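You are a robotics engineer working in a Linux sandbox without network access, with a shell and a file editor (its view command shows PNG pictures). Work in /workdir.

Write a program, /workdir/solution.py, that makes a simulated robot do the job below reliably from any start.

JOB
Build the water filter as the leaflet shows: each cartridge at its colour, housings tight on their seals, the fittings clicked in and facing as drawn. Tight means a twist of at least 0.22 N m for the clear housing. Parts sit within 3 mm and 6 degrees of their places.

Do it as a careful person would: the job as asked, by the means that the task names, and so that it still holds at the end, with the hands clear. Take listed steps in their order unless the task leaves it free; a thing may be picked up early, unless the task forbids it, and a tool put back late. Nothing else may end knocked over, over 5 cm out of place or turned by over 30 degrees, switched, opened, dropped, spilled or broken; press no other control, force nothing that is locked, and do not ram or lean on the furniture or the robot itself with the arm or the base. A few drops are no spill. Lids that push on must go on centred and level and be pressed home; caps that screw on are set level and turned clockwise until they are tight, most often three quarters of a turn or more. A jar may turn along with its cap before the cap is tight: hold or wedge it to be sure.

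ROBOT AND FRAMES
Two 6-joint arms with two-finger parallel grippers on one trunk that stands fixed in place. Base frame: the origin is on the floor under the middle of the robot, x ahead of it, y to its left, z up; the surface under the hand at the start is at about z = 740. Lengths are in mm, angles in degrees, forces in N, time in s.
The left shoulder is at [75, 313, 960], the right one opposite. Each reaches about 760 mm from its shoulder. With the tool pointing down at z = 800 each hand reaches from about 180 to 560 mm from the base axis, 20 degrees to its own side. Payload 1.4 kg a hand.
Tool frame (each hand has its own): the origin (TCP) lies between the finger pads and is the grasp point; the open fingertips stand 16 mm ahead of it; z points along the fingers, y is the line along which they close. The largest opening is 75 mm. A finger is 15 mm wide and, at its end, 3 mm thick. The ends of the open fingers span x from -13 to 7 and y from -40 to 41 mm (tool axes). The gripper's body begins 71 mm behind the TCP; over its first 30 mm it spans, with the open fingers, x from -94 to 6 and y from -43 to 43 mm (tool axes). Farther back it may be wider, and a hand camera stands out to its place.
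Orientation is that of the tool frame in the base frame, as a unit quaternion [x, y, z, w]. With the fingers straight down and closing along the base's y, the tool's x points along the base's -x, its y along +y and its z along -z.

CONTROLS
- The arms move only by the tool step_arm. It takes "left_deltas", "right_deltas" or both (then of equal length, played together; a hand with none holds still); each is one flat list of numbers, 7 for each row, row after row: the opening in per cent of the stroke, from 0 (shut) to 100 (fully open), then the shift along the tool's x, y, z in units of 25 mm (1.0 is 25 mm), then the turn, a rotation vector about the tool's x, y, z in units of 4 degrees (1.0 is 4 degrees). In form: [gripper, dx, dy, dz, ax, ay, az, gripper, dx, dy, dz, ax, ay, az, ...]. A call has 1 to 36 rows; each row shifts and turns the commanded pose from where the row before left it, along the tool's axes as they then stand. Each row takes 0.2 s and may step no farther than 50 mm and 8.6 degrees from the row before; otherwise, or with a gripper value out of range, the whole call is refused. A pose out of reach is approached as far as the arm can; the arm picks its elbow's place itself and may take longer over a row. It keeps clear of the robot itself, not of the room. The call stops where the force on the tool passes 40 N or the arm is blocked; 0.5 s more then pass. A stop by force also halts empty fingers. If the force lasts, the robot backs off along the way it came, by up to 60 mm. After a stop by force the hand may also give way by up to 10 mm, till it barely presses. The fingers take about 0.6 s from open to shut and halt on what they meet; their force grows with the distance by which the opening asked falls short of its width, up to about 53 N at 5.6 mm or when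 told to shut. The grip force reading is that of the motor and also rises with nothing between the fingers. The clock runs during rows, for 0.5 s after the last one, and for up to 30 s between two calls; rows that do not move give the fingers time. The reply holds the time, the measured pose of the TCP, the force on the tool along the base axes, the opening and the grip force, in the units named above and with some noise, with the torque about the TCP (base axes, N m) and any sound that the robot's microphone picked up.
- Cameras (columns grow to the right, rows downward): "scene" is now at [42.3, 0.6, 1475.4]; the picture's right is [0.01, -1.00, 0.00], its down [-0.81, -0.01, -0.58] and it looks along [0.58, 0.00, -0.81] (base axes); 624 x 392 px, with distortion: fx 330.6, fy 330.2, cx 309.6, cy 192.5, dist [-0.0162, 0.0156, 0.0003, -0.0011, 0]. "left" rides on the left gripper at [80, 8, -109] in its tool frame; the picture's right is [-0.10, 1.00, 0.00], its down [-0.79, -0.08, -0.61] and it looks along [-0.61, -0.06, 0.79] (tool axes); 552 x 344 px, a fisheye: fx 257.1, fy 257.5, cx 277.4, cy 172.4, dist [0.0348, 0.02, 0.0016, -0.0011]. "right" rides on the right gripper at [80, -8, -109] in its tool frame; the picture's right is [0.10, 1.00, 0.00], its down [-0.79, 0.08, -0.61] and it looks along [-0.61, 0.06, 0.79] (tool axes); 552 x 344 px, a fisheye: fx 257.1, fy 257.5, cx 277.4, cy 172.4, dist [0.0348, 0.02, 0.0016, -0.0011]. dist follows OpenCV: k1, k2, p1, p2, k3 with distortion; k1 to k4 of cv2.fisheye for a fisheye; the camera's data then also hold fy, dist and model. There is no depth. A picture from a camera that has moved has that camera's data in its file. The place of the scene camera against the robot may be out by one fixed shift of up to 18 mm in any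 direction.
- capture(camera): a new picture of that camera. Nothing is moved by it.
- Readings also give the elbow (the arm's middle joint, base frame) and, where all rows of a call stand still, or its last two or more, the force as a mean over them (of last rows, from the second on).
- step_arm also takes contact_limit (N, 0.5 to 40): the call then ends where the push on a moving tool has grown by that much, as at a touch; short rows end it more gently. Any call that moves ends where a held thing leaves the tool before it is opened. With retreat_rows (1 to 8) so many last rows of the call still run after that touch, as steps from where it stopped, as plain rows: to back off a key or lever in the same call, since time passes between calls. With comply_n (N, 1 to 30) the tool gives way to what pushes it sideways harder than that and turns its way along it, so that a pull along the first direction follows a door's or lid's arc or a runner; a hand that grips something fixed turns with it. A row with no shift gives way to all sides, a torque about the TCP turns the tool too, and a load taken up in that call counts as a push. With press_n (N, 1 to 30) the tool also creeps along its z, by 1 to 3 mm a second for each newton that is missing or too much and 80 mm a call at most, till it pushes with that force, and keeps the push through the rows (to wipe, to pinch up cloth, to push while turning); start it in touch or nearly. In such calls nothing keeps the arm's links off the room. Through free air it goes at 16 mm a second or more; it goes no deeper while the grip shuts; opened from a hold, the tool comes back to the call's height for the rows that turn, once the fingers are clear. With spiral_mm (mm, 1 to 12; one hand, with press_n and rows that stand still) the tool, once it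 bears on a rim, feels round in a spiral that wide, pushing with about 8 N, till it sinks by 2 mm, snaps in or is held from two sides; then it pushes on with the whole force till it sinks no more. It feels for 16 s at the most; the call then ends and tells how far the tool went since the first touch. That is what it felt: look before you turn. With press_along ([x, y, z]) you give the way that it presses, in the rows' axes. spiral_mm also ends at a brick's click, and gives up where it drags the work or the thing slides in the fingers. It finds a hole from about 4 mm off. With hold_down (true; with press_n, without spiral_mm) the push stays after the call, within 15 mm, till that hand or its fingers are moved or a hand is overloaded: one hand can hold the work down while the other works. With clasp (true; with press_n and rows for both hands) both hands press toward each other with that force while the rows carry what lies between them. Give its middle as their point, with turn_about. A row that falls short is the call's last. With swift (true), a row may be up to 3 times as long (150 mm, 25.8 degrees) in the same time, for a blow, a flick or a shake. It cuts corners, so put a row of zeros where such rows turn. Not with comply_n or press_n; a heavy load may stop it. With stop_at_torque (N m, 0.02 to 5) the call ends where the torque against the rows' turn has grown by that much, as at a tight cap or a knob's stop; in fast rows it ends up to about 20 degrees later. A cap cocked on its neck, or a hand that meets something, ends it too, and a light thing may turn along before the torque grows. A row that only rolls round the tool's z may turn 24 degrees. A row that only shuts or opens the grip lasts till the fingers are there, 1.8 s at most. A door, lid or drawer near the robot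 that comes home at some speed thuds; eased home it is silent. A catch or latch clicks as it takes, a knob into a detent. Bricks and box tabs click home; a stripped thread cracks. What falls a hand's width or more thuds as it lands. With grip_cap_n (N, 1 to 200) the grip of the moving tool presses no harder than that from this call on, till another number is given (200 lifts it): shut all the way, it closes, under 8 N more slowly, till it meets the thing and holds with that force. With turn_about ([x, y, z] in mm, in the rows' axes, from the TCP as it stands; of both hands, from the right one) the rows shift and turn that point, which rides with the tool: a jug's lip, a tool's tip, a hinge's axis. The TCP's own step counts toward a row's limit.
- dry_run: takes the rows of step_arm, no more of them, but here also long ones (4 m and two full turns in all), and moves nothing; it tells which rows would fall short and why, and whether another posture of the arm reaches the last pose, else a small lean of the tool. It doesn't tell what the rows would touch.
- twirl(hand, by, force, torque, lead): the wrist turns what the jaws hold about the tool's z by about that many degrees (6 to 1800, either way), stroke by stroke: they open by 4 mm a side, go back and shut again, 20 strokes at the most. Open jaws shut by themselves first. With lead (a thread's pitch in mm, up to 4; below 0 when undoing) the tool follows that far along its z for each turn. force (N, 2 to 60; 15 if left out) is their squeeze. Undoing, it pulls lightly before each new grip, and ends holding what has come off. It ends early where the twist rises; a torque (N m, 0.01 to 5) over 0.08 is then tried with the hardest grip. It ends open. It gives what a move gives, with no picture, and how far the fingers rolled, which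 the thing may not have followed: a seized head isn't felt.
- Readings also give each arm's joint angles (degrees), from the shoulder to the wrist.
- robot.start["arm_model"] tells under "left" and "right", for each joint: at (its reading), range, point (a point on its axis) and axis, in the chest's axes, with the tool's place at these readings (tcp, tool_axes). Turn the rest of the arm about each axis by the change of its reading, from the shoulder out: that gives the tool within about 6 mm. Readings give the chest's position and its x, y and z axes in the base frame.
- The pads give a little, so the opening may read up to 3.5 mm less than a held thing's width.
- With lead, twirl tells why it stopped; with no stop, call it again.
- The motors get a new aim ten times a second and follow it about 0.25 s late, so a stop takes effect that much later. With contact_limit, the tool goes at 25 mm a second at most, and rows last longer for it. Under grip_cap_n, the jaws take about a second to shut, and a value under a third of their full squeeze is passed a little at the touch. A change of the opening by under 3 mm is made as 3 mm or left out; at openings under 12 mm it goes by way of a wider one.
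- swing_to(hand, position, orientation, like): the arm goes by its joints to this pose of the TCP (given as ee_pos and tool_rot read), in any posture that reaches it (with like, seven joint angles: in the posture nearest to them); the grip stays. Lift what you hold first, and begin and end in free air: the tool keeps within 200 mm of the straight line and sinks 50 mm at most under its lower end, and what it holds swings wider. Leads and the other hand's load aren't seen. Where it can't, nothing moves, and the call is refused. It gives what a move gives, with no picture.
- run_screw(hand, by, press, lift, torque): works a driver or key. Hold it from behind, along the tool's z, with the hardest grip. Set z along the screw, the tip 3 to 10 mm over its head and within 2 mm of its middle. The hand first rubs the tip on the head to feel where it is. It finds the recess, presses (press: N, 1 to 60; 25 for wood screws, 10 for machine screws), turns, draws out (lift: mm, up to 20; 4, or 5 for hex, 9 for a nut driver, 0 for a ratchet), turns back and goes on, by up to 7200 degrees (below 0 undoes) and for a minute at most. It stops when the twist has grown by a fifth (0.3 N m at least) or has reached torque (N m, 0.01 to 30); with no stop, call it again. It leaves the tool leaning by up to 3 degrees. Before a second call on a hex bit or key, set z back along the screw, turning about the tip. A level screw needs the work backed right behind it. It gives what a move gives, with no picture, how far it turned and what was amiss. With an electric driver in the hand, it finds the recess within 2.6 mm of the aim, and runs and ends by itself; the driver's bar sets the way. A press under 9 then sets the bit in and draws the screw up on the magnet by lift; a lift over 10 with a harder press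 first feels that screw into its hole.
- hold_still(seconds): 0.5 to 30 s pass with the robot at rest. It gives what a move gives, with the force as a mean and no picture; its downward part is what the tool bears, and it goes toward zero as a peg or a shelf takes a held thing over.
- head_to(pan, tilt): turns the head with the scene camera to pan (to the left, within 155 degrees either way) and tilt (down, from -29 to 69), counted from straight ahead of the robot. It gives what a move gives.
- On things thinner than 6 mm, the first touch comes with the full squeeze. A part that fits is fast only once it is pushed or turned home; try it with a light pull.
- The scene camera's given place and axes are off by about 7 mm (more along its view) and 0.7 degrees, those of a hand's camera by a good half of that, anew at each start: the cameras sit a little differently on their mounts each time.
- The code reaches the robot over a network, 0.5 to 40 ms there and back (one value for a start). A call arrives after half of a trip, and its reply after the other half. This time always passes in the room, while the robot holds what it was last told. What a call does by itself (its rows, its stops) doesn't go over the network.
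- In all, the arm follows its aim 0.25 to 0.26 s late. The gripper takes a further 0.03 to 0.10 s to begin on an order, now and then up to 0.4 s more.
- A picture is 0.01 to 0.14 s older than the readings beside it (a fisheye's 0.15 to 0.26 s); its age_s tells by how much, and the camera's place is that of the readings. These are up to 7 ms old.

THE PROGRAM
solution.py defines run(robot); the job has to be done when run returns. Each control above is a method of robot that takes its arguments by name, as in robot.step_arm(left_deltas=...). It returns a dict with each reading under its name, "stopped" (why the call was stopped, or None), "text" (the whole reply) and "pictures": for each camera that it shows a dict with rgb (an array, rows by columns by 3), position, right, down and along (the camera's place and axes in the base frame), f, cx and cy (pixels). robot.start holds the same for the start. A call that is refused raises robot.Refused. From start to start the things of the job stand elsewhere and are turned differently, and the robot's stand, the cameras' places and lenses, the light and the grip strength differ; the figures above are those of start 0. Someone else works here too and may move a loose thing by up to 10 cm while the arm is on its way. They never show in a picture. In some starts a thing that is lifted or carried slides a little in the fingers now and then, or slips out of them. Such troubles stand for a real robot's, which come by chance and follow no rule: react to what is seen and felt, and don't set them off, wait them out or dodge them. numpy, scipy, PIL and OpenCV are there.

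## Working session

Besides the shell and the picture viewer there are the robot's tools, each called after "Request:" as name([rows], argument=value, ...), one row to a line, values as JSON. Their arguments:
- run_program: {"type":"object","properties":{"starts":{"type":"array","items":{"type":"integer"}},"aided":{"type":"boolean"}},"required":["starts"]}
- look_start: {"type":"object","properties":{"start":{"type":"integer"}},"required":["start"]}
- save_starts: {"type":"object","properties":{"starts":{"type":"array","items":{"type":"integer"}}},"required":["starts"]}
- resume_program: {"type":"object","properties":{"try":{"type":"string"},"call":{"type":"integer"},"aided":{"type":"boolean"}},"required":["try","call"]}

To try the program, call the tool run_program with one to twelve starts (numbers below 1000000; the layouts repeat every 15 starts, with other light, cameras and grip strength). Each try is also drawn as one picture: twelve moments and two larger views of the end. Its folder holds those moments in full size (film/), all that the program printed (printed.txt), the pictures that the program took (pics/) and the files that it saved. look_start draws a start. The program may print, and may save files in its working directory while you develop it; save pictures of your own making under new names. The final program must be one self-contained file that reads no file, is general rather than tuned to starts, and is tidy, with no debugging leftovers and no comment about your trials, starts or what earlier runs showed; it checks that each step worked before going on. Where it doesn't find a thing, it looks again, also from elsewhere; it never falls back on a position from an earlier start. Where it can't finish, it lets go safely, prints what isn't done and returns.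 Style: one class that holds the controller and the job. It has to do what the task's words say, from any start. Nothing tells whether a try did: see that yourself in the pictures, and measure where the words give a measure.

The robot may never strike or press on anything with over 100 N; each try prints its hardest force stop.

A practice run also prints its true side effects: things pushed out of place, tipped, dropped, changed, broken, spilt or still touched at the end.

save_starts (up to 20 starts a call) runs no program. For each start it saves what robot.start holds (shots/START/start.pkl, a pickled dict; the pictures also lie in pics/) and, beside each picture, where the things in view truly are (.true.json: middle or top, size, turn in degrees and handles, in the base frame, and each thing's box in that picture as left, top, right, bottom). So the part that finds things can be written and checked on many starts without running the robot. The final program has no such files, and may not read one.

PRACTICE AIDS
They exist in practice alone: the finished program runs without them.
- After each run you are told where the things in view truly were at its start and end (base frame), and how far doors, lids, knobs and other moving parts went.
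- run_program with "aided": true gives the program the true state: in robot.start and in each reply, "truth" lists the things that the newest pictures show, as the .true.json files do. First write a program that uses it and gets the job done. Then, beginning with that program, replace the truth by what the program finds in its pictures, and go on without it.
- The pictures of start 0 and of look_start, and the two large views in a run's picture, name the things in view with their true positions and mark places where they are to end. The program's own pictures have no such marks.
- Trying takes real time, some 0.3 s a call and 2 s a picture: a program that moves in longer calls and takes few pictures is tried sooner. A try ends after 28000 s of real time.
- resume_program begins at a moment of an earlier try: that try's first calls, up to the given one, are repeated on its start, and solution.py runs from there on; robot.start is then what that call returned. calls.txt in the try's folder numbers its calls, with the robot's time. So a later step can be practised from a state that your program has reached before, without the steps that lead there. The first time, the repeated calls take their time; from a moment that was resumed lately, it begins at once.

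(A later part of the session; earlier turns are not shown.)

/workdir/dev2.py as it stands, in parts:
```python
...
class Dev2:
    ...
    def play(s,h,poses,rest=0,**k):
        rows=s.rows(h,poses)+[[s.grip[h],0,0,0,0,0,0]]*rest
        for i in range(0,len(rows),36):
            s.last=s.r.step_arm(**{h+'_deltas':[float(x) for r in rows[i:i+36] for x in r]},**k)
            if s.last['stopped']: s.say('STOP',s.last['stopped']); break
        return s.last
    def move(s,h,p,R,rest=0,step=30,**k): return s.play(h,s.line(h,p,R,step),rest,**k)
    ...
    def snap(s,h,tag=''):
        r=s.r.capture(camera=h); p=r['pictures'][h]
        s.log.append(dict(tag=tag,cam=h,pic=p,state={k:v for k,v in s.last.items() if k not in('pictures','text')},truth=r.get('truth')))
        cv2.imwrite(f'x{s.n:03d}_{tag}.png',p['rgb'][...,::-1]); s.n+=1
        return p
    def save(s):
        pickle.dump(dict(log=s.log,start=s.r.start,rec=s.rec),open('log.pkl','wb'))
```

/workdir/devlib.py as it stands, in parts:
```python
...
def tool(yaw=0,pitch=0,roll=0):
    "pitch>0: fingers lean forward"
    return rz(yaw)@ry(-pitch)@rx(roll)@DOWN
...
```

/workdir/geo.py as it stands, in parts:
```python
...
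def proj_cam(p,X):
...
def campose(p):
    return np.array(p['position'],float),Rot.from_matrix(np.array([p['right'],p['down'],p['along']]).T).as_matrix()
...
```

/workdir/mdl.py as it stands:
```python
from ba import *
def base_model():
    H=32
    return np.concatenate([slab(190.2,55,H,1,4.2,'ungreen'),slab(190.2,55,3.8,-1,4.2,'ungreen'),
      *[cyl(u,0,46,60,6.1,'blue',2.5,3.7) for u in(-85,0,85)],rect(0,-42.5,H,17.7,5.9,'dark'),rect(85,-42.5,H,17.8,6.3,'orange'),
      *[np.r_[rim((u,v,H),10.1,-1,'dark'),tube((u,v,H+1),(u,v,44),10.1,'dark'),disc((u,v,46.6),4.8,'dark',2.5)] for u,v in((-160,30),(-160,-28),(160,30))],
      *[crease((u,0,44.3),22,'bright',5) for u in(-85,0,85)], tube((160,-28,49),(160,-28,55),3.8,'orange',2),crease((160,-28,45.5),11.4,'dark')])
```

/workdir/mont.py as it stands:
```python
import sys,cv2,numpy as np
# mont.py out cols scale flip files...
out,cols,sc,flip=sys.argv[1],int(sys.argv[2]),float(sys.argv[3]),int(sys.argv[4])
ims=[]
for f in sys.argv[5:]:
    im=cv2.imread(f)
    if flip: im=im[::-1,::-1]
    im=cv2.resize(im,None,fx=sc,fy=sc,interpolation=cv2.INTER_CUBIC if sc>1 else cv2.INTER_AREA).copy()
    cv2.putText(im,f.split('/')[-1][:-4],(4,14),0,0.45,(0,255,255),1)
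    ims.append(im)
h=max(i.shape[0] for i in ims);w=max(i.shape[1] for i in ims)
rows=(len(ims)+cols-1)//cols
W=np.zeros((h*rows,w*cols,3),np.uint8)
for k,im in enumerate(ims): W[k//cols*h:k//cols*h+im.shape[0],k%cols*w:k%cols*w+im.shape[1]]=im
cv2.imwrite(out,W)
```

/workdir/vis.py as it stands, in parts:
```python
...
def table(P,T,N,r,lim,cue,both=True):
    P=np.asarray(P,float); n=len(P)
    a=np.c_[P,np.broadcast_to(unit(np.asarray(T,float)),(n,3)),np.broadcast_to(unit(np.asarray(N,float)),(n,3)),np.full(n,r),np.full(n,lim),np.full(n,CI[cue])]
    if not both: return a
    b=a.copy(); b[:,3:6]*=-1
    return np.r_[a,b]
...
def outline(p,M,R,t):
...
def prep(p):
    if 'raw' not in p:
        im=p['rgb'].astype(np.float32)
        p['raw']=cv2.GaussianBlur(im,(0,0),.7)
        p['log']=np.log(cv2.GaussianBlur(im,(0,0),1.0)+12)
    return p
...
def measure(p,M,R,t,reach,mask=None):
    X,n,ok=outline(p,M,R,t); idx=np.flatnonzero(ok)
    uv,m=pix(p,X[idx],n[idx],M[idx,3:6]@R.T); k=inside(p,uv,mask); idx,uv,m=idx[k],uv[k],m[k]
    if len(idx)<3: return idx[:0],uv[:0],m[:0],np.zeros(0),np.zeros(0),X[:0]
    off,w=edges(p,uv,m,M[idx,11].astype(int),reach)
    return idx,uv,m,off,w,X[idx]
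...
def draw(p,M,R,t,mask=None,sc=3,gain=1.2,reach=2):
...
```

Request:
run_program(starts=[0,3], aided=true)

```text
start 0: the program ran to its end; ended at 147 s after 96 calls; force stops 0; side effects: none; picture: runs/007_start0/film.png
truly, at the start (base frame, mm): filter base middle [506.0, 53.0, 770.0], turned -78.0 degrees; red seal middle [373.0, 484.0, 762.0], turned -91.0 degrees; sediment cartridge middle [555.0, 396.0, 802.0], turned -91.0 degrees; red seal middle [371.0, 400.0, 762.0], turned -91.0 degrees; carbon cartridge middle [553.0, 312.0, 802.0], turned -91.0 degrees; red seal middle [369.0, 316.0, 762.0], turned -91.0 degrees; mineral cartridge middle [557.0, 480.0, 802.0], turned -91.0 degrees; clear housing middle [531.0, -212.0, 819.0], turned -94.0 degrees; clear housing middle [526.0, -296.0, 819.0], turned -94.0 degrees; clear housing middle [521.0, -380.0, 819.0], turned -94.0 degrees; inlet elbow middle [464.0, 457.0, 776.0], turned -91.0 degrees; pressure gauge middle [462.0, 348.0, 787.0], turned -91.0 degrees; swan-neck spout middle [408.0, -258.0, 827.0], turned -94.0 degrees; tap wheel middle [402.0, -359.0, 764.0], turned -94.0 degrees; housing board middle [466.0, -293.0, 754.0], turned -94.0 degrees; cartridge board middle [463.0, 398.0, 754.0], turned -91.0 degrees
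truly, at the end (base frame, mm): filter base middle [506.0, 53.0, 770.0], turned -78.0 degrees; red seal middle [373.0, 484.0, 762.0], turned -91.0 degrees; sediment cartridge middle [555.0, 396.0, 802.0], turned -91.0 degrees; red seal middle [371.0, 400.0, 762.0], turned -91.0 degrees; carbon cartridge middle [553.0, 312.0, 802.0], turned -91.0 degrees; red seal middle [369.0, 316.0, 762.0], turned -91.0 degrees; mineral cartridge middle [557.0, 480.0, 802.0], turned -91.0 degrees; clear housing middle [531.0, -212.0, 819.0], turned -94.0 degrees; clear housing middle [526.0, -296.0, 819.0], turned -94.0 degrees; clear housing middle [521.0, -380.0, 819.0], turned -94.0 degrees; inlet elbow middle [464.0, 457.0, 776.0], turned -91.0 degrees; pressure gauge middle [462.0, 348.0, 787.0], turned -91.0 degrees; swan-neck spout middle [408.0, -258.0, 827.0], turned -94.0 degrees; tap wheel middle [402.0, -359.0, 764.0], turned -94.0 degrees; cartridge board middle [463.0, 398.0, 754.0], turned -91.0 degrees; housing board middle [466.0, -293.0, 754.0], turned -94.0 degrees

start 3: the program ran to its end; ended at 149 s after 96 calls; force stops 0; side effects: none; picture: runs/007_start3/film.png
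truly, at the start (base frame, mm): filter base middle [476.0, 0.0, 770.0], turned -95.0 degrees; red seal middle [352.0, 439.0, 762.0], turned -93.0 degrees; sediment cartridge middle [532.0, 346.0, 802.0], turned -93.0 degrees; red seal middle [348.0, 355.0, 762.0], turned -93.0 degrees; carbon cartridge middle [528.0, 262.0, 802.0], turned -93.0 degrees; red seal middle [344.0, 271.0, 762.0], turned -93.0 degrees; mineral cartridge middle [536.0, 430.0, 802.0], turned -93.0 degrees; clear housing middle [514.0, -261.0, 819.0], turned -94.0 degrees; clear housing middle [509.0, -344.0, 819.0], turned -94.0 degrees; clear housing middle [504.0, -428.0, 819.0], turned -94.0 degrees; inlet elbow middle [443.0, 409.0, 776.0], turned -93.0 degrees; pressure gauge middle [438.0, 300.0, 787.0], turned -93.0 degrees; swan-neck spout middle [391.0, -306.0, 827.0], turned -94.0 degrees; tap wheel middle [385.0, -407.0, 764.0], turned -94.0 degrees; housing board middle [449.0, -341.0, 754.0], turned -94.0 degrees; cartridge board middle [440.0, 350.0, 754.0], turned -93.0 degrees
truly, at the end (base frame, mm): filter base middle [476.0, 0.0, 770.0], turned -95.0 degrees; red seal middle [352.0, 439.0, 762.0], turned -93.0 degrees; sediment cartridge middle [532.0, 346.0, 802.0], turned -93.0 degrees; red seal middle [348.0, 355.0, 762.0], turned -93.0 degrees; carbon cartridge middle [528.0, 262.0, 802.0], turned -93.0 degrees; red seal middle [344.0, 271.0, 762.0], turned -93.0 degrees; mineral cartridge middle [536.0, 430.0, 802.0], turned -93.0 degrees; clear housing middle [514.0, -261.0, 819.0], turned -94.0 degrees; clear housing middle [509.0, -344.0, 819.0], turned -94.0 degrees; clear housing middle [504.0, -428.0, 819.0], turned -94.0 degrees; inlet elbow middle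 [443.0, 409.0, 776.0], turned -93.0 degrees; pressure gauge middle [438.0, 300.0, 787.0], turned -93.0 degrees; swan-neck spout middle [391.0, -306.0, 827.0], turned -94.0 degrees; tap wheel middle [385.0, -407.0, 764.0], turned -94.0 degrees; cartridge board middle [440.0, 350.0, 754.0], turned -93.0 degrees; housing board middle [449.0, -341.0, 754.0], turned -94.0 degrees
```

```bash
cd /workdir; grep -v '^right_\|^chest\|^head' runs/007_start0/out.txt | head -54 | cut -c1-230; python3 -c "
import pickle,numpy as np
np.set_printoptions(suppress=True,precision=2,linewidth=200)
for s in (0,3):
  rec=pickle.load(open(f'runs/007_start{s}/log.pkl','rb'))['rec']
  for h in ('left','right'):
    m,l,t=[np.array([r[i] for r in rec if r[0]==h]) for i in (1,2,3)]
    o=[]
    for j in range(6):
        k=np.abs(m[:,j])>1.4
        a=np.linalg.lstsq(np.c_[np.sign(m[k,j]),np.ones(k.sum())],l[k,j],rcond=None)[0]
        o.append([*a,np.std(l[k,j]-a[0]*np.sign(m[k,j])),-np.polyfit(l[:,j],t[:,j],1)[0]])
    print(s,h,'band',np.array(o)[:,0],'bias',np.array(o)[:,1],'sd',np.array(o)[:,2],'Nm/deg',np.array(o)[:,3])
"
```

```text
left arrive [ 0.09  0.46 -0.22 -0.86  0.49  0.07] [-0.61  0.33  0.81  0.59  0.19 -0.06]
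3 3 0 move [ 1.5  1.5  1.5 -1.5 -1.5 -1.5] lag [ 0.09  0.66  0.58 -0.56 -0.51 -0.43] tau [-0.2  -0.47 -0.35 -0.1   0.08 -0.02]
3 3 0 move [-3. -3. -3.  3.  3.  3.] lag [-0.21 -1.24 -0.72  0.54  0.19  0.47] tau [-0.06  0.23  0.03 -0.09  0.02 -0.01]
3 3 0 move [ 0.  0. -0.  0.  0.  0.] lag [-0.21 -1.24 -0.72  0.54  0.19  0.47] tau [ 0.07  0.35  0.22  0.02 -0.04  0.01]
3 3 0 move [ 3.  3.  3. -3. -3. -3.] lag [ 0.29  0.66  0.88 -1.16 -0.51 -0.53] tau [ 0.11 -0.24 -0.25 -0.1  -0.02  0.01]
3 8 3 move [ 0.  0. -0.  3.  3.  3.] lag [0.19 0.56 0.18 0.44 0.29 0.57] tau [-0.06 -0.08  0.16  0.16  0.02 -0.03]
3 8 3 move [-3. -3. -3. -3. -3. -3.] lag [-0.21 -1.04 -0.32 -0.76 -0.51 -0.33] tau [ 0.06  0.43  0.4   0.17 -0.02  0.03]
3 8 3 move [ 3.  3. -0.  3.  3.  0.] lag [ 0.29  0.76 -0.12  0.54  0.49 -0.13] tau [ 0.08  0.19  0.5   0.37 -0.05  0.02]
3 8 3 move [-3. -3.  3. -3. -3.  3.] lag [-0.21 -1.04  0.18 -0.26 -0.61  0.37] tau [ 0.1  -0.15 -0.67 -0.51 -0.    0.03]
3 2 0 move [ 0.  3. -0.  0.  3.  0.] lag [-0.21  0.96 -0.12  0.04  0.19  0.27] tau [ 0.23  0.06  0.72  0.62 -0.13  0.03]
3 2 0 move [ 3. -3. -3.  3. -3. -3.] lag [ 0.09 -1.04 -0.72  0.34 -0.61 -0.33] tau [ 0.16 -0.22 -0.53 -0.41  0.    0.02]
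3 2 0 move [-0.  0. -0.  0. -0.  3.] lag [ 0.09 -0.94 -0.42  0.04 -0.41  0.37] tau [ 0.12  0.42  0.47  0.24 -0.05 -0.02]
3 2 0 move [-3.  3.  3. -3.  3. -3.] lag [-0.11  0.96  0.38 -0.26  0.39 -0.13] tau [ 0.28  0.11  0.14  0.08 -0.12  0.05]
3 12 0 move [ 0. -3. -3.  0. -3.  0.] lag [-0.11 -1.14 -0.42 -0.16 -0.51 -0.13] tau [-0.29 -0.16 -0.96 -0.77  0.11 -0.03]
3 12 0 move [3. 3. 3. 3. 3. 3.] lag [ 0.19  0.86 -0.02  0.44  0.09  0.17] tau [-0.44 -0.24  0.26  0.32  0.18 -0.05]
3 12 0 move [-3. -3. -3.  0. -0.  0.] lag [-0.21 -1.04 -0.42 -0.16 -0.01 -0.03] tau [ 0.01 -0.03 -0.42 -0.37 -0.    0.01]
3 12 0 move [ 3.  3.  3. -3. -3. -3.] lag [ 0.39  0.96 -0.02 -0.26 -0.41 -0.33] tau [-0.16 -0.43 -0.16  0.08  0.08 -0.01]
2 6 0 move [-2.5 -0.5 -0.5  0.5  0.5  2.5] lag [-0.11  0.46 -0.42  0.23 -0.01  0.47] tau [-0.08  0.27  0.62  0.41  0.02 -0.05]
2 6 0 move [ 2. -2. -2.  2.  2. -2.] lag [ 0.29 -1.14 -0.62  0.44  0.59 -0.33] tau [-0.27 -0.06 -0.38 -0.34  0.07 -0.02]
2 6 0 move [-0.  2. -0.  0. -0.  2.] lag [ 0.29  0.76 -0.42  0.14  0.39  0.37] tau [-0.29  0.    0.17  0.16  0.1  -0.05]
2 6 0 move [-2. -2.  2. -2. -2. -2.] lag [-0.31 -0.74 -0.12 -0.06 -0.61 -0.33] tau [ 0.14 -0.11 -0.55 -0.44 -0.05  0.02]
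2 1 0 move [ 2.  2. -0.  0.  2.  0.] lag [ 0.39  1.16 -0.12  0.04  0.19 -0.13] tau [-0.37 -0.48 -0.21  0.03  0.12  0.02]
2 1 0 move [-2. -2. -2.  2. -2.  2.] lag [-0.21 -0.84 -0.62  0.14 -0.31  0.27] tau [ 0.25  0.48  0.83  0.53 -0.03  0.02]
2 1 0 move [ 2.  2.  2.  0.  0. -2.] lag [ 0.29  1.06  0.48  0.14 -0.41 -0.23] tau [-0.09  0.09  0.47  0.38  0.03 -0.  ]
2 1 0 move [-2. -2. -2. -2.  2.  2.] lag [-0.01 -0.84 -0.12 -1.06  0.59  0.37] tau [-0.05  0.13 -0.33 -0.35  0.01 -0.04]
100 75.0 0.2
75 56.1 0.0
50 38.1 0.0
25 18.9 0.0
0 0.0 40.2
100 74.8 0.1
over table [ 0.04  0.55  0.21 -0.45  0.52  0.04] [300.4 127.9 803.9] [0.39, -0.12, 0.77]
STOP stopped in row 14 (left hand): the force on the tool changed by as much as was asked; the commanded pose now lies on the row's line, as far along as the tool got
clock: 64.8
left_ee_pos: [300.6, 127.9, 755.2]
left_tool_rot: [0.172, 0.976, -0.028, 0.129]
left_wrist_force: [-0.7, 0.1, 1.2]
left_wrist_torque: [-0.04, 0.04, -0.04]
left_width: 74.8
left_finger_force: 0.0
left_joint angles: [35.3, 23.7, 0.0, 133.7, 7.8, 93.4, 14.9]
left_elbow: [163.1, 227.0, 1202.1]
left joints allow a turn about the tool's z of: [140.0, -100.0]
stopped in row 14 (left hand): the force on the tool changed by as much as was asked; the commanded pose now lies on the row's line, as far along as the tool got
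[300.6 127.9 755.2] [-0.35, 0.19, 0.75] [ 0.03 -0.1   0.08  0.11 -0.04 -0.02]
[300.6 127.9 755.2] [-0.15, 0.28, 0.51] [-0.05 -0.04  0.08  0.1  -0.02  0.01]
[300.6 127.9 755.2] [-0.08, 0.27, 0.37] [-0.06 -0.08  0.01  0.02 -0.    0.01]
back [ 0.04 -0.95 -0.29  0.65  0.32  0.04] [297.6 131.  794.8] [0.41, -0.45, -1.27] [ 0.03  0.24 -0.   -0.13 -0.06  0.03]
right arrive [ 0.28  0.46 -0.21 -0.67  0.49  0.37] [ 0.23 -0.23  0.08  0.17 -0.09  0.02]
3 3 0 move [-1.5 -1.5  1.5  1.5 -1.5  1.5] lag [-0.42 -0.94  0.59  0.33 -0.61  0.47] tau [ 0.45 -0.61 -1.35 -0.95 -0.13  0.07]
3 3 0 move [ 3.  3. -3. -3.  3. -3.] lag [ 0.18  0.76 -0.41 -0.57  0.49 -0.43] tau [-0.31 -0.19 -0.26 -0.13  0.06  0.02]
3 3 0 move [-0. -3.  3.  3. -3. -0.] lag [ 0.18 -1.04  0.59  0.23 -0.71 -0.23] tau [-0.49 -0.46 -1.28 -0.97  0.19 -0.02]
3 3 0 move [-3.  3. -3. -3.  3.  3.] lag [-0.32  0.76 -0.31 -0.67  0.69  0.27] tau [-0.15  0.61  1.35  0.96  0.03 -0.03]
3 8 3 move [ 3.  0.  3.  0.  0. -3.] lag [ 0.28  0.56  0.29 -0.07  0.29 -0.33] tau [-0.02 -0.36 -0.5  -0.28 -0.02 -0.01]
0 left band [0.22 0.95 0.39 0.48 0.42 0.36] bias [ 0.04 -0.06 -0.1  -0.07 -0.09  0.03] sd [0.09 0.15 0.27 0.29 0.14 0.11] Nm/deg [ 0.46  0.12  0.09 -0.2   0.    0.03]
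0 right band [0.31 1.01 0.5  0.43 0.49 0.44] bias [-0.05 -0.16  0.04 -0.02 -0.07  0.01] sd [0.1  0.2  0.25 0.24 0.15 0.12] Nm/deg [ 0.41 -0.06  0.87  0.58 -0.03  0.01]
3 left band [0.31 0.96 0.47 0.44 0.48 0.37] bias [ 0.04 -0.08 -0.15  0.    0.    0.02] sd [0.12 0.14 0.23 0.26 0.17 0.1 ] Nm/deg [ 0.21  0.18  0.27 -0.    0.04  0.03]
3 right band [0.25 0.88 0.48 0.54 0.49 0.44] bias [-0.   -0.18 -0.07  0.01  0.04  0.  ] sd [0.1  0.2  0.25 0.26 0.18 0.13] Nm/deg [ 0.34 -0.01  0.64  0.33  0.01  0.02]
```

```bash
cd /workdir; python3 - <<'EOF'
import cv2,numpy as np
R='runs/007_start0/'
ims=[]
for f in ('x000_g100','x002_g50','x004_g0','x006_g100'):
    im=cv2.imread(R+f+'.png')[::-1,::-1][0:240,70:470]
    im=(255*(im/255.)**.6).astype(np.uint8)
    ims.append(cv2.resize(im,None,fx=2,fy=2,interpolation=cv2.INTER_CUBIC))
cv2.imwrite('tmp/a.png',np.vstack([np.hstack(ims[:2]),np.hstack(ims[2:])]))
EOF
```

```text
(no output)
```

View /workdir/tmp/a.png

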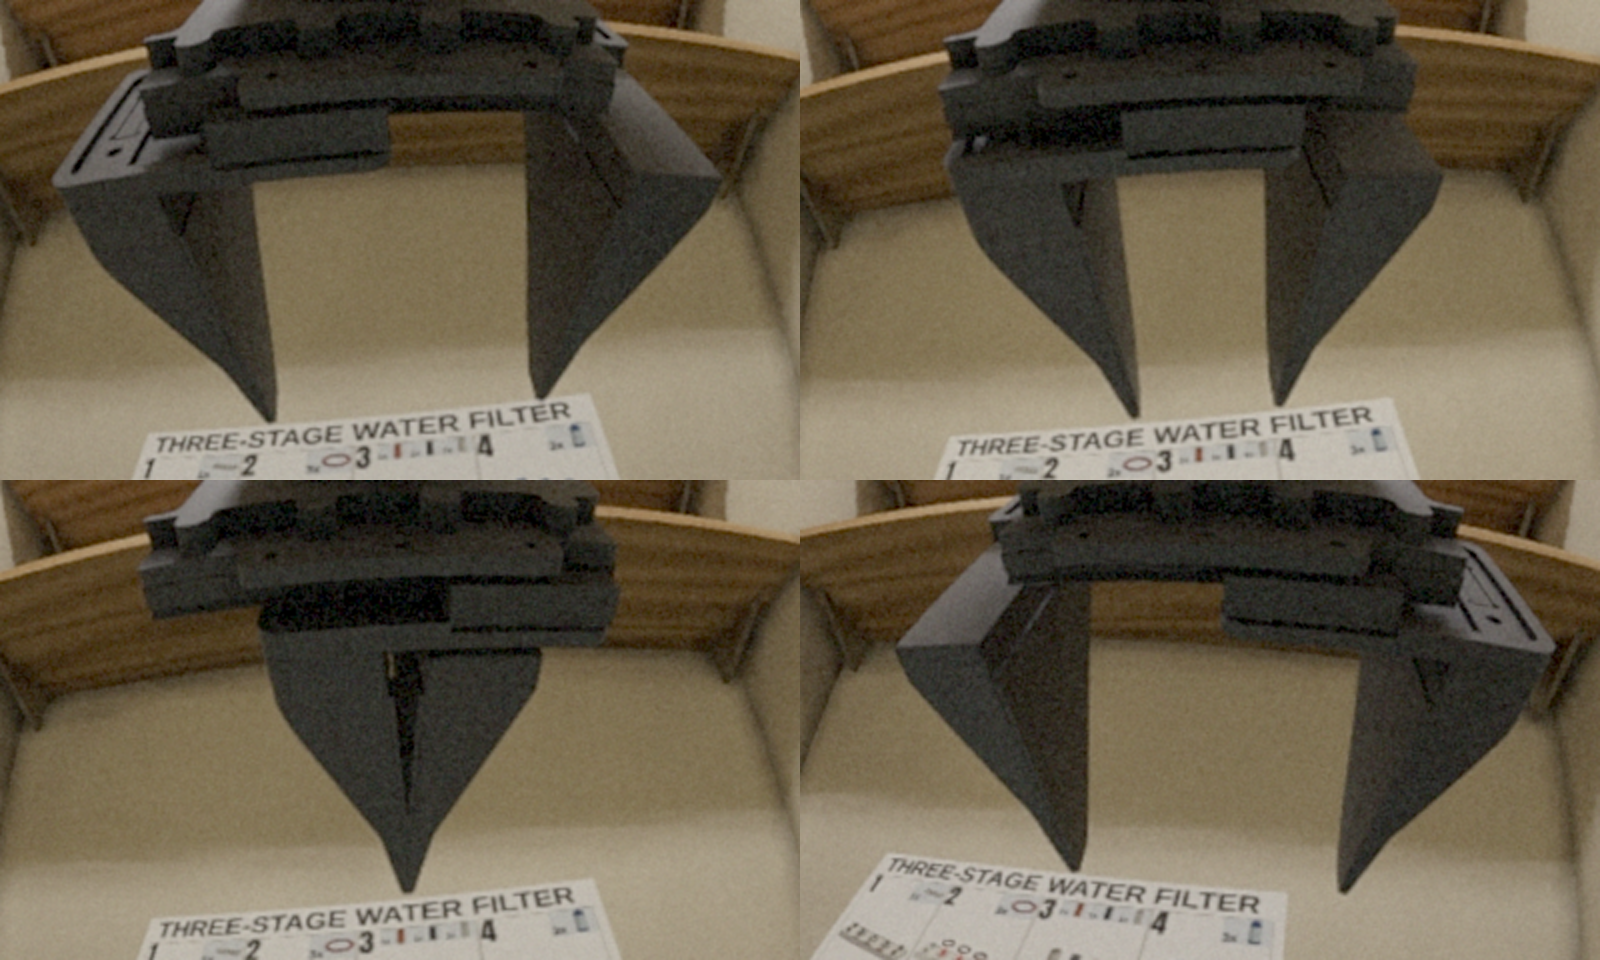

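View /workdir/runs/007_start0/film.png

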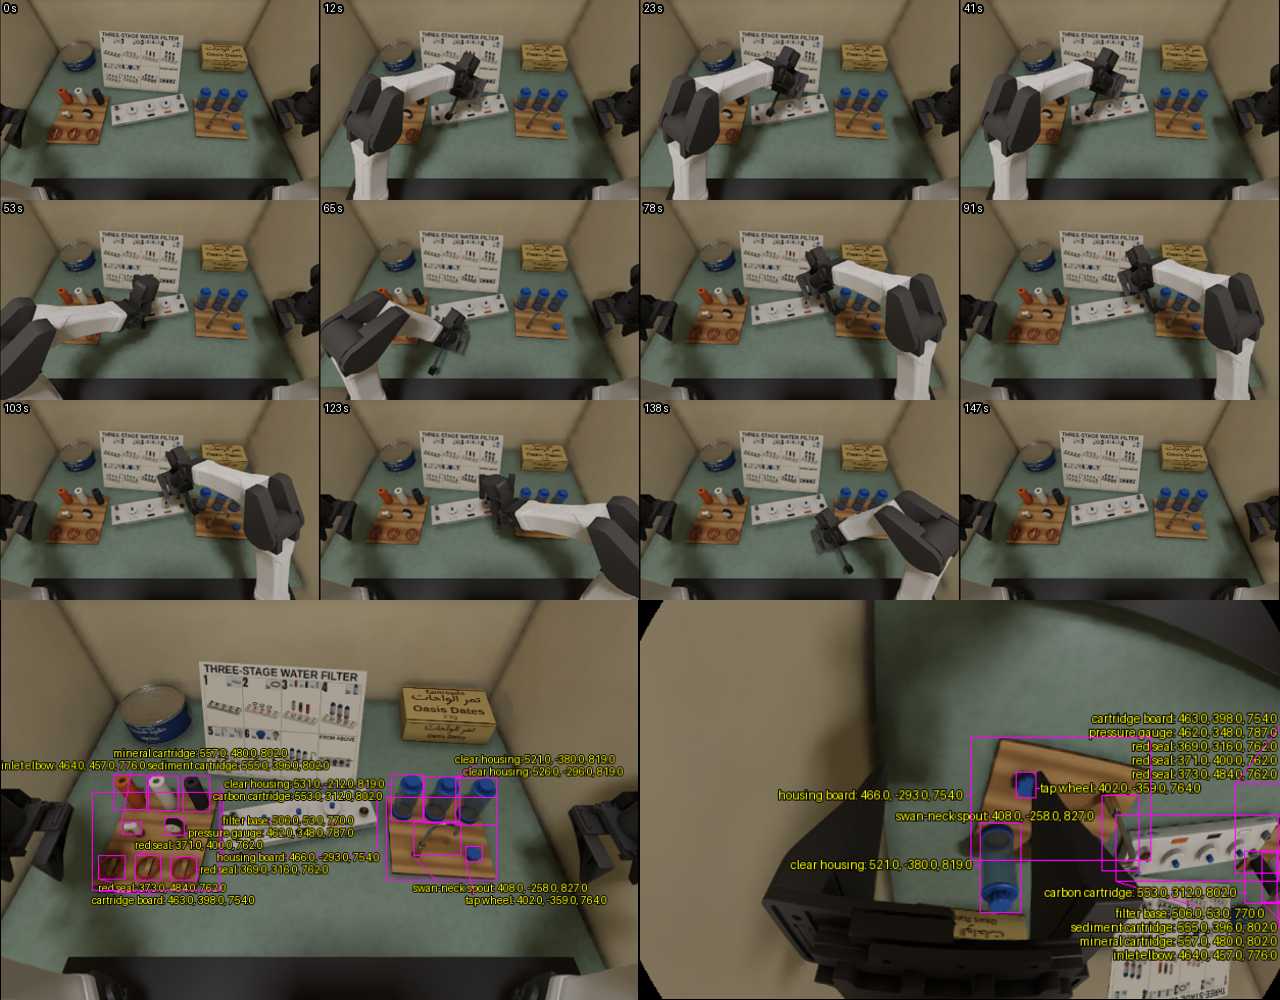

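```bash
cd /workdir; cat > solution.py <<'EOF'
import sys; sys.path.insert(0,'/workdir')
from dev2 import *
def run(robot):
    d=Dev2(robot); rng=np.random.default_rng(0)
    T={t['name']:t for t in robot.start['truth']}
    try:
        for h,sg in (('left',1),('right',-1)):
            d.move(h,[330,sg*300,990],tool(0,15))
            d.move(h,[480,sg*300,990],tool(-sg*10,65),1)
            for g in (100,66,33,0,100):
                d.grip[h]=g; d.play(h,[],3); d.snap(h,f'g{g}')
            d.move(h,[330,sg*300,990],tool(0,15))
        # side view of the left gripper
        d.move('left',[400,170,1000],tool(0,30),1)
        d.move('right',[390,-150,1000],tool(40,30),0)
        d.move('right',[400,20,1075],tool(80,50),1)
        d.snap('right','side'); d.grip['left']=0; d.play('left',[],3); d.snap('right','side')
        d.move('left',[400,170,1000],tool(60,30),1); d.snap('right','side')
        d.grip['left']=100; d.play('left',[],3); d.snap('right','side')
        d.move('right',[390,-150,1000],tool(40,30),0)
        d.move('right',[260,-460,980],tool(0,0))
        d.move('left',[330,300,990],tool(0,15))
        for h,sg,name,views in (('left',1,'cartridge board',[(60,-70,90,0,10),(-40,-70,90,10,10),(40,-90,70,-20,25),(90,-60,120,-30,15),(50,0,110,0,15),(-50,0,110,0,15),(-50,10,100,-35,25),(55,20,110,20,25),(60,-10,110,-30,25),(0,40,160,0,25),(80,60,160,-20,30),(-80,60,160,0,30),(0,-40,200,-10,10),(120,-20,170,-25,15)]),
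                                ('right',-1,'housing board',[(0,-20,220,0,15),(-100,0,220,25,20),(-100,60,200,30,25),(0,60,200,0,25),(80,60,200,-5,25),(80,-40,200,0,10),(70,-40,100,0,10),(70,-50,80,-20,20),(60,-60,80,20,25),(70,-60,200,0,20),(-20,-130,200,0,10),(-20,-120,130,0,30),(-40,-130,100,20,30),(-40,-130,200,20,20),(-130,-60,200,30,20)])):
            b=T[name]; c=np.array([*b['centre'][:2],740]); Rb=rz(b['yaw'])
            for u,v,z,yaw,pitch in views:
                d.move(h,c+Rb@[u,v,z],tool(yaw,pitch),1); d.snap(h,h[0])
            d.move(h,[330,sg*300,990],tool(0,15))
            for p,yaw,pitch in (([400,sg*120,900],-20,20),([470,sg*100,860],-10,20),([480,0,870],-30,35),([440,sg*60,930],-10,25)):
                d.move(h,p,tool(sg*yaw,pitch),1); d.snap(h,'base')
            d.move(h,[330,sg*300,990],tool(0,15))
            d.move(h,[260,sg*460,980],tool(0,0))
        d.snap('scene','scene')
    finally: d.save()
EOF
```

```text
(no output)
```

Request:
run_program(starts=[5], aided=true)

```text
start 5: the program ran to its end; ended at 125 s after 120 calls; force stops 0; side effects: none; picture: runs/008_start5/film.png
truly, at the start (base frame, mm): filter base middle [526.0, 1.0, 770.0], turned -88.0 degrees; red seal middle [365.0, 425.0, 762.0], turned -93.0 degrees; sediment cartridge middle [544.0, 332.0, 802.0], turned -93.0 degrees; red seal middle [361.0, 341.0, 762.0], turned -93.0 degrees; carbon cartridge middle [541.0, 248.0, 802.0], turned -93.0 degrees; red seal middle [357.0, 257.0, 762.0], turned -93.0 degrees; mineral cartridge middle [548.0, 416.0, 802.0], turned -93.0 degrees; clear housing middle [530.0, -250.0, 819.0], turned -92.0 degrees; clear housing middle [527.0, -334.0, 819.0], turned -92.0 degrees; clear housing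 middle [524.0, -418.0, 819.0], turned -92.0 degrees; inlet elbow middle [455.0, 395.0, 776.0], turned -93.0 degrees; pressure gauge middle [450.0, 287.0, 787.0], turned -93.0 degrees; swan-neck spout middle [408.0, -298.0, 827.0], turned -92.0 degrees; tap wheel middle [405.0, -399.0, 764.0], turned -92.0 degrees; cartridge board middle [453.0, 337.0, 754.0], turned -93.0 degrees; housing board middle [467.0, -332.0, 754.0], turned -92.0 degrees
truly, at the end (base frame, mm): filter base middle [526.0, 1.0, 770.0], turned -88.0 degrees; red seal middle [365.0, 425.0, 762.0], turned -93.0 degrees; sediment cartridge middle [544.0, 332.0, 802.0], turned -93.0 degrees; red seal middle [361.0, 341.0, 762.0], turned -93.0 degrees; carbon cartridge middle [541.0, 248.0, 802.0], turned -93.0 degrees; red seal middle [357.0, 257.0, 762.0], turned -93.0 degrees; mineral cartridge middle [548.0, 416.0, 802.0], turned -93.0 degrees; clear housing middle [530.0, -250.0, 819.0], turned -92.0 degrees; clear housing middle [527.0, -334.0, 819.0], turned -92.0 degrees; clear housing middle [524.0, -418.0, 819.0], turned -92.0 degrees; inlet elbow middle [455.0, 395.0, 776.0], turned -93.0 degrees; pressure gauge middle [450.0, 287.0, 787.0], turned -93.0 degrees; swan-neck spout middle [398.0, -296.0, 827.0], turned -111.0 degrees; tap wheel middle [405.0, -399.0, 764.0], turned -92.0 degrees; cartridge board middle [453.0, 337.0, 754.0], turned -93.0 degrees; housing board middle [467.0, -332.0, 754.0], turned -92.0 degrees
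```

```bash
cd /workdir; R=runs/008_start5; cat $R/out.txt; python3 mont.py tmp/a.png 2 1.5 1 $R/x01[0-3]*.png
```

```text
(no output)
```

View /workdir/tmp/a.png

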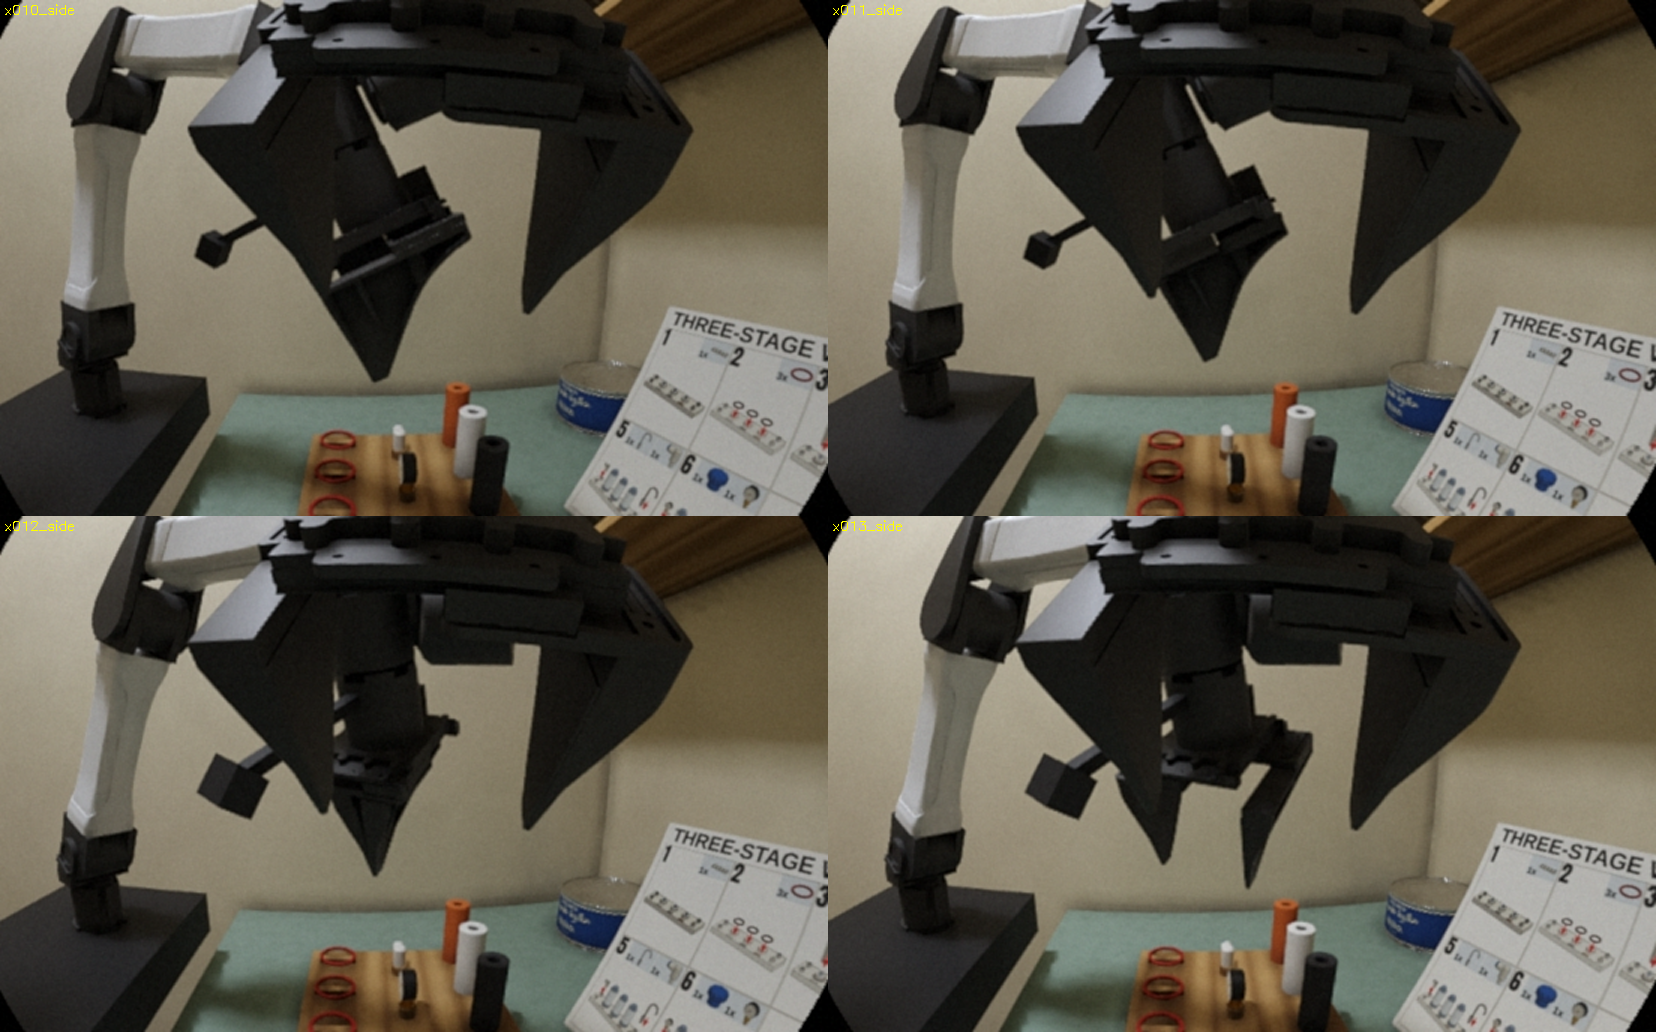

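```bash
cd /workdir; cat > t6.py <<'EOF'
from mdl import *
np.set_printoptions(suppress=True,linewidth=200,precision=2)
# finger vertices by hand from the 2x flipped crops of run 007 start 0 (left camera): triangulate across openings
L=pickle.load(open('runs/007_start0/log.pkl','rb'))['log']
def un(o,xy): return np.array([551-((xy[0]-o[0]+.5)/2-.5+70),343-((xy[1]-o[1]+.5)/2-.5)])
p=L[0]['pic']; st=L[0]['state']; R=Rot.from_quat(st['left_tool_rot']).as_matrix(); c,C=campose(p); cl=R.T@(c-st['left_ee_pos']); Cl=R.T@C
print(cl,Cl)
pts={'tip+':(1,[(271,420),(1136,416),(409,891)]),'tip-':(-1,[(541,398),(1281,405),(409,891)]),
 'knee_o+':(1,[(222,362),(1090,355),(379,830)]),'knee_o-':(-1,[(581,345),(1312,348),(434,826)]),
 'sh2+':(1,[(104,265),(979,243),(283,716)]),'sh2-':(-1,[(706,210),(1431,208),(537,688)]),
 'sh-':(-1,[(720,177),(1443,174),(542,652)]),'in+':(1,[(252,184),(1116,178),None]),'in-':(-1,[(526,170),(1265,170),None]),
 'knee_i+':(1,[(276,385),(1138,380),None]),'knee_i-':(-1,[(530,370),(1271,372),None])}
W=[75,38.1,0];O=[(0,0),(800,0),(0,480)]
for n,(sg,xy) in pts.items():
    f=lambda X:np.concatenate([proj_cam(p,(X+[0,sg*w/2,0]-cl)@Cl)-un(o,q) for w,o,q in zip(W,O,xy) if q])
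    r=least_squares(f,[0,0,0.]); print(n,r.x,np.abs(r.fun).max().round(1))
EOF
python3 t6.py
```

```text
[  79.32    8.48 -109.86] [[-0.1  -0.79 -0.61]
 [ 1.   -0.08 -0.06]
 [-0.   -0.61  0.79]]
tip+ [10.31  1.71 10.15] 0.8
tip- [ 9.48  1.11 12.05] 1.1
knee_o+ [  7.79   8.81 -14.71] 2.5
knee_o- [  6.87  -5.05 -10.48] 3.2
sh2+ [  5.6   24.92 -48.52] 3.1
sh2- [  7.81 -22.27 -53.21] 0.6
sh- [  8.56 -21.53 -61.77] 1.1
in+ [-43.97   3.34 -28.01] 0.1
in- [-45.18  -1.28 -26.49] 0.4
knee_i+ [-4.3   1.77 14.75] 0.1
knee_i- [-4.74  0.25 17.76] 0.8
```

Request:
save_starts(starts=[15,16,17,18,19,20,21,22,23,24,25,26,27,28,29])

```text
shots/15: start.pkl, pics/000_scene.true.json, pics/000_right.true.json, pics/000_left.true.json
shots/16: start.pkl, pics/000_scene.true.json, pics/000_right.true.json, pics/000_left.true.json
shots/17: start.pkl, pics/000_scene.true.json, pics/000_right.true.json, pics/000_left.true.json
shots/18: start.pkl, pics/000_scene.true.json, pics/000_right.true.json, pics/000_left.true.json
shots/19: start.pkl, pics/000_scene.true.json, pics/000_right.true.json, pics/000_left.true.json
shots/20: start.pkl, pics/000_scene.true.json, pics/000_right.true.json, pics/000_left.true.json
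shots/21: start.pkl, pics/000_scene.true.json, pics/000_right.true.json, pics/000_left.true.json
shots/22: start.pkl, pics/000_scene.true.json, pics/000_right.true.json, pics/000_left.true.json
shots/23: start.pkl, pics/000_scene.true.json, pics/000_right.true.json, pics/000_left.true.json
shots/24: start.pkl, pics/000_scene.true.json, pics/000_right.true.json, pics/000_left.true.json
shots/25: start.pkl, pics/000_scene.true.json, pics/000_right.true.json, pics/000_left.true.json
shots/26: start.pkl, pics/000_scene.true.json, pics/000_right.true.json, pics/000_left.true.json
shots/27: start.pkl, pics/000_scene.true.json, pics/000_right.true.json, pics/000_left.true.json
shots/28: start.pkl, pics/000_scene.true.json, pics/000_right.true.json, pics/000_left.true.json
shots/29: start.pkl, pics/000_scene.true.json, pics/000_right.true.json, pics/000_left.true.json
```

```bash
cd /workdir; cat > t7.py <<'EOF'
from mdl import *
np.set_printoptions(suppress=True,linewidth=200,precision=2)
names='xa za ya xb zb yb xt1 zt1 xt2 yt2 zt2 xk yk zk xs ys zs'.split()
def fingers(g,w):
    xa,za,ya,xb,zb,yb,xt1,zt1,xt2,yt2,zt2,xk,yk,zk,xs,ys,zs=g
    out=[]
    for sg in (1,-1):
        V=np.array([[xa,ya,za],[xb,yb,zb],[xt1,0,zt1],[xt2,yt2,zt2],[xk,yk,zk],[xs,ys,zs]])*[1,sg,1]+[0,sg*w/2,0]
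        for (a,b),n in zip(zip(V[:-1],V[1:]),(16,3,1,10,14)):
            out.append(table(a+np.outer((np.arange(n)+.7)/(n+.4),b-a),(b-a)*-sg*SG,UP,0,-2,'dark',False))
    return np.concatenate(out)
SG=1
g=np.array([-44,-27,0,-4.5,16,0,5,16,7,2,15,7,7,-12,7,23,-50.])
def nominal(p,st,h):
    R=Rot.from_quat(st[h+'_tool_rot']).as_matrix(); c,C=campose(p); return R.T@(c-st[h+'_ee_pos']),R.T@C
cams=[]
for run in ('007_start0','007_start3','008_start5'):
    L=pickle.load(open(f'runs/{run}/log.pkl','rb'))['log']
    for h in('left','right'):
        E=[e for e in L if e['cam']==h and e['tag'][0]=='g']
        cams.append(dict(h=h,views=[(prep(e['pic']),e['state'][h+'_width']) for e in E],nom=[nominal(e['pic'],e['state'],h) for e in E]))
for s in range(30):
    if s in(0,3,5): continue
    st=pickle.load(open(f'shots/{s}/start.pkl','rb'))
    for h in('left','right'): cams.append(dict(h=h,views=[(prep(st['pictures'][h]),75.)],nom=[nominal(st['pictures'][h],st,h)]))
NOM={}
for h in('left','right'):
    n=[x for c in cams if c['h']==h for x in c['nom']]; NOM[h]=(np.mean([x[0] for x in n],0),Rot.from_matrix([x[1] for x in n]).mean().as_matrix()); print(h,NOM[h][0],np.std([x[0] for x in n],0)); print(np.array2string(NOM[h][1].T,precision=4))
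def pose(c,x=None):
    x=c['x'] if x is None else x
    cl,Cl=NOM[c['h']]; C=Rot.from_rotvec(np.radians(x[3:])).as_matrix()@Cl; return C.T,-C.T@(cl+x[:3])
c=cams[0]; c['x']=np.zeros(6); p=c['views'][0][0]; M=fingers(g,75); X,n,ok=outline(p,M,*pose(c))
if n[0]@pose(c)[0][:,1]>0: SG=-1
print('SG',SG)
for c in cams:
    p,w=c['views'][0]; M=fingers(g,w); best=None
    for dx in np.arange(-9,10,3.):
      for dy in np.arange(-9,10,3.):
        x=np.array([dx*.8,dy,dx*.6,0,0,0]); m=measure(p,M,*pose(c,x),4); sc=np.sum(m[4]*np.exp(-.5*(m[3]/2)**2))
        if best is None or sc>best[0]: best=(sc,x)
    c['x']=best[1]
PR=np.diag(1/np.array([3,3,3,.35,.35,.35])**2)*.25
for it,reach in enumerate((6,5,4,4,3,3,2,2,2,2,2,2,2,2)):
    S=np.zeros((len(g),)*2); b=np.zeros(len(g)); keep=[]; rms=[]
    for c in cams:
        A=[];B=[];O=[];Wt=[]
        for p,w in c['views']:
            M=fingers(g,w); R,t=pose(c); idx,uv,m,off,wt,X=measure(p,M,R,t,reach)
            f=lambda M2,R2,t2:np.sum((proj_cam(p,M2[idx,:3]@R2.T+t2)-uv)*m,1)/1e-3
            A.append(np.stack([f(M,*pose(c,c['x']+1e-3*e)) for e in np.eye(6)],1)); B.append(np.stack([f(fingers(g+1e-3*e,w),R,t) for e in np.eye(len(g))],1)); O.append(off); Wt.append(wt/(1+(off/(.45*reach))**2)**2)
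        A,B,O,Wt=map(np.concatenate,(A,B,O,Wt)); Hi=np.linalg.inv(A.T@(A*Wt[:,None])+PR); AB=A.T@(B*Wt[:,None]); a=A.T@(Wt*O)-PR@c['x']
        S+=B.T@(B*Wt[:,None])-AB.T@Hi@AB; b+=B.T@(Wt*O)-AB.T@Hi@a; keep.append((Hi,AB,a)); c['q']=(np.sqrt(np.sum(Wt*O*O)/Wt.sum()),Wt.mean())
    damp=np.eye(len(g))*.3; damp[1,1]=damp[16,16]=1e4
    dg=np.linalg.solve(S+damp,b) if it>1 else np.zeros(len(g)); g+=dg
    for c,(Hi,AB,a) in zip(cams,keep): c['x']=c['x']+Hi@(a-AB@dg)
print(dict(zip(names,g.round(2).tolist()))); X=np.array([c['x'] for c in cams]); print(X[:6]); print(X.mean(0),X.std(0)); print(np.array([c['q'] for c in cams])[:12].T, np.linalg.norm(X[:,:3],axis=1))
cv2.imwrite('tmp/a.png',np.hstack([draw(c['views'][0][0],fingers(g,75),*pose(c),gain=2,sc=4)[200:900,500:1700] for c in cams[:1]]))
EOF
time python3 t7.py
```

```text
left [  79.77    7.98 -109.85] [0.59 0.53 0.45]
[[-0.0977  0.9952  0.0001]
 [-0.7873 -0.0772 -0.6117]
 [-0.6088 -0.0599  0.7911]]
right [  80.34   -8.02 -109.14] [0.71 0.81 0.51]
[[ 0.0973  0.9953  0.0002]
 [-0.7873  0.0771 -0.6118]
 [-0.6089  0.0594  0.791 ]]
SG 1
{'xa': -41.75, 'za': -27.0, 'ya': 1.48, 'xb': -6.33, 'zb': 13.78, 'yb': -0.2, 'xt1': 6.51, 'zt1': 14.96, 'xt2': 6.68, 'yt2': 2.59, 'zt2': 14.72, 'xk': 6.63, 'yk': 7.38, 'zk': -11.88, 'xs': 6.93, 'ys': 22.9, 'zs': -50.0}
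[[-1.01 -1.71 -1.25 -0.22 -0.09 -0.2 ]
 [ 1.3   1.01 -1.08  0.01 -0.26  0.39]
 [-3.9  -2.25  7.68 -0.24 -0.19 -0.04]
 [ 1.61 -0.39  3.11  0.22  0.27 -0.22]
 [-3.42  0.44  3.9   0.19  0.35  0.28]
 [-1.16  5.41 -0.41 -0.29  0.1   0.1 ]]
[ 0.07 -0.3  -0.04 -0.08  0.    0.01] [3.63 2.37 3.63 0.2  0.21 0.17]
[[0.23 0.22 0.22 0.22 0.24 0.23 0.19 0.2  0.16 0.19 0.2  0.19]
 [0.78 0.79 0.78 0.78 0.74 0.76 0.89 0.82 0.93 0.75 0.86 0.81]] [2.35 1.97 8.9  3.52 5.2  5.55 5.35 4.09 5.24 3.92 4.89 3.66 6.78 5.86 5.38 7.56 2.59 6.6  4.73 6.07 2.22 6.92 9.7  5.29 7.27 4.05 4.72 4.   1.25 7.86 9.87 1.92 3.31 4.79 2.97 8.75 5.24 8.74 4.37
 7.83 5.28 2.08 4.22 7.74 4.78 5.02 5.5  5.63 4.63 7.36 2.97 3.63 9.27 4.77 8.98 3.36 2.02 3.4  5.95 6.59]
real	0m13.156s
user	0m12.746s
sys	0m0.474s
```

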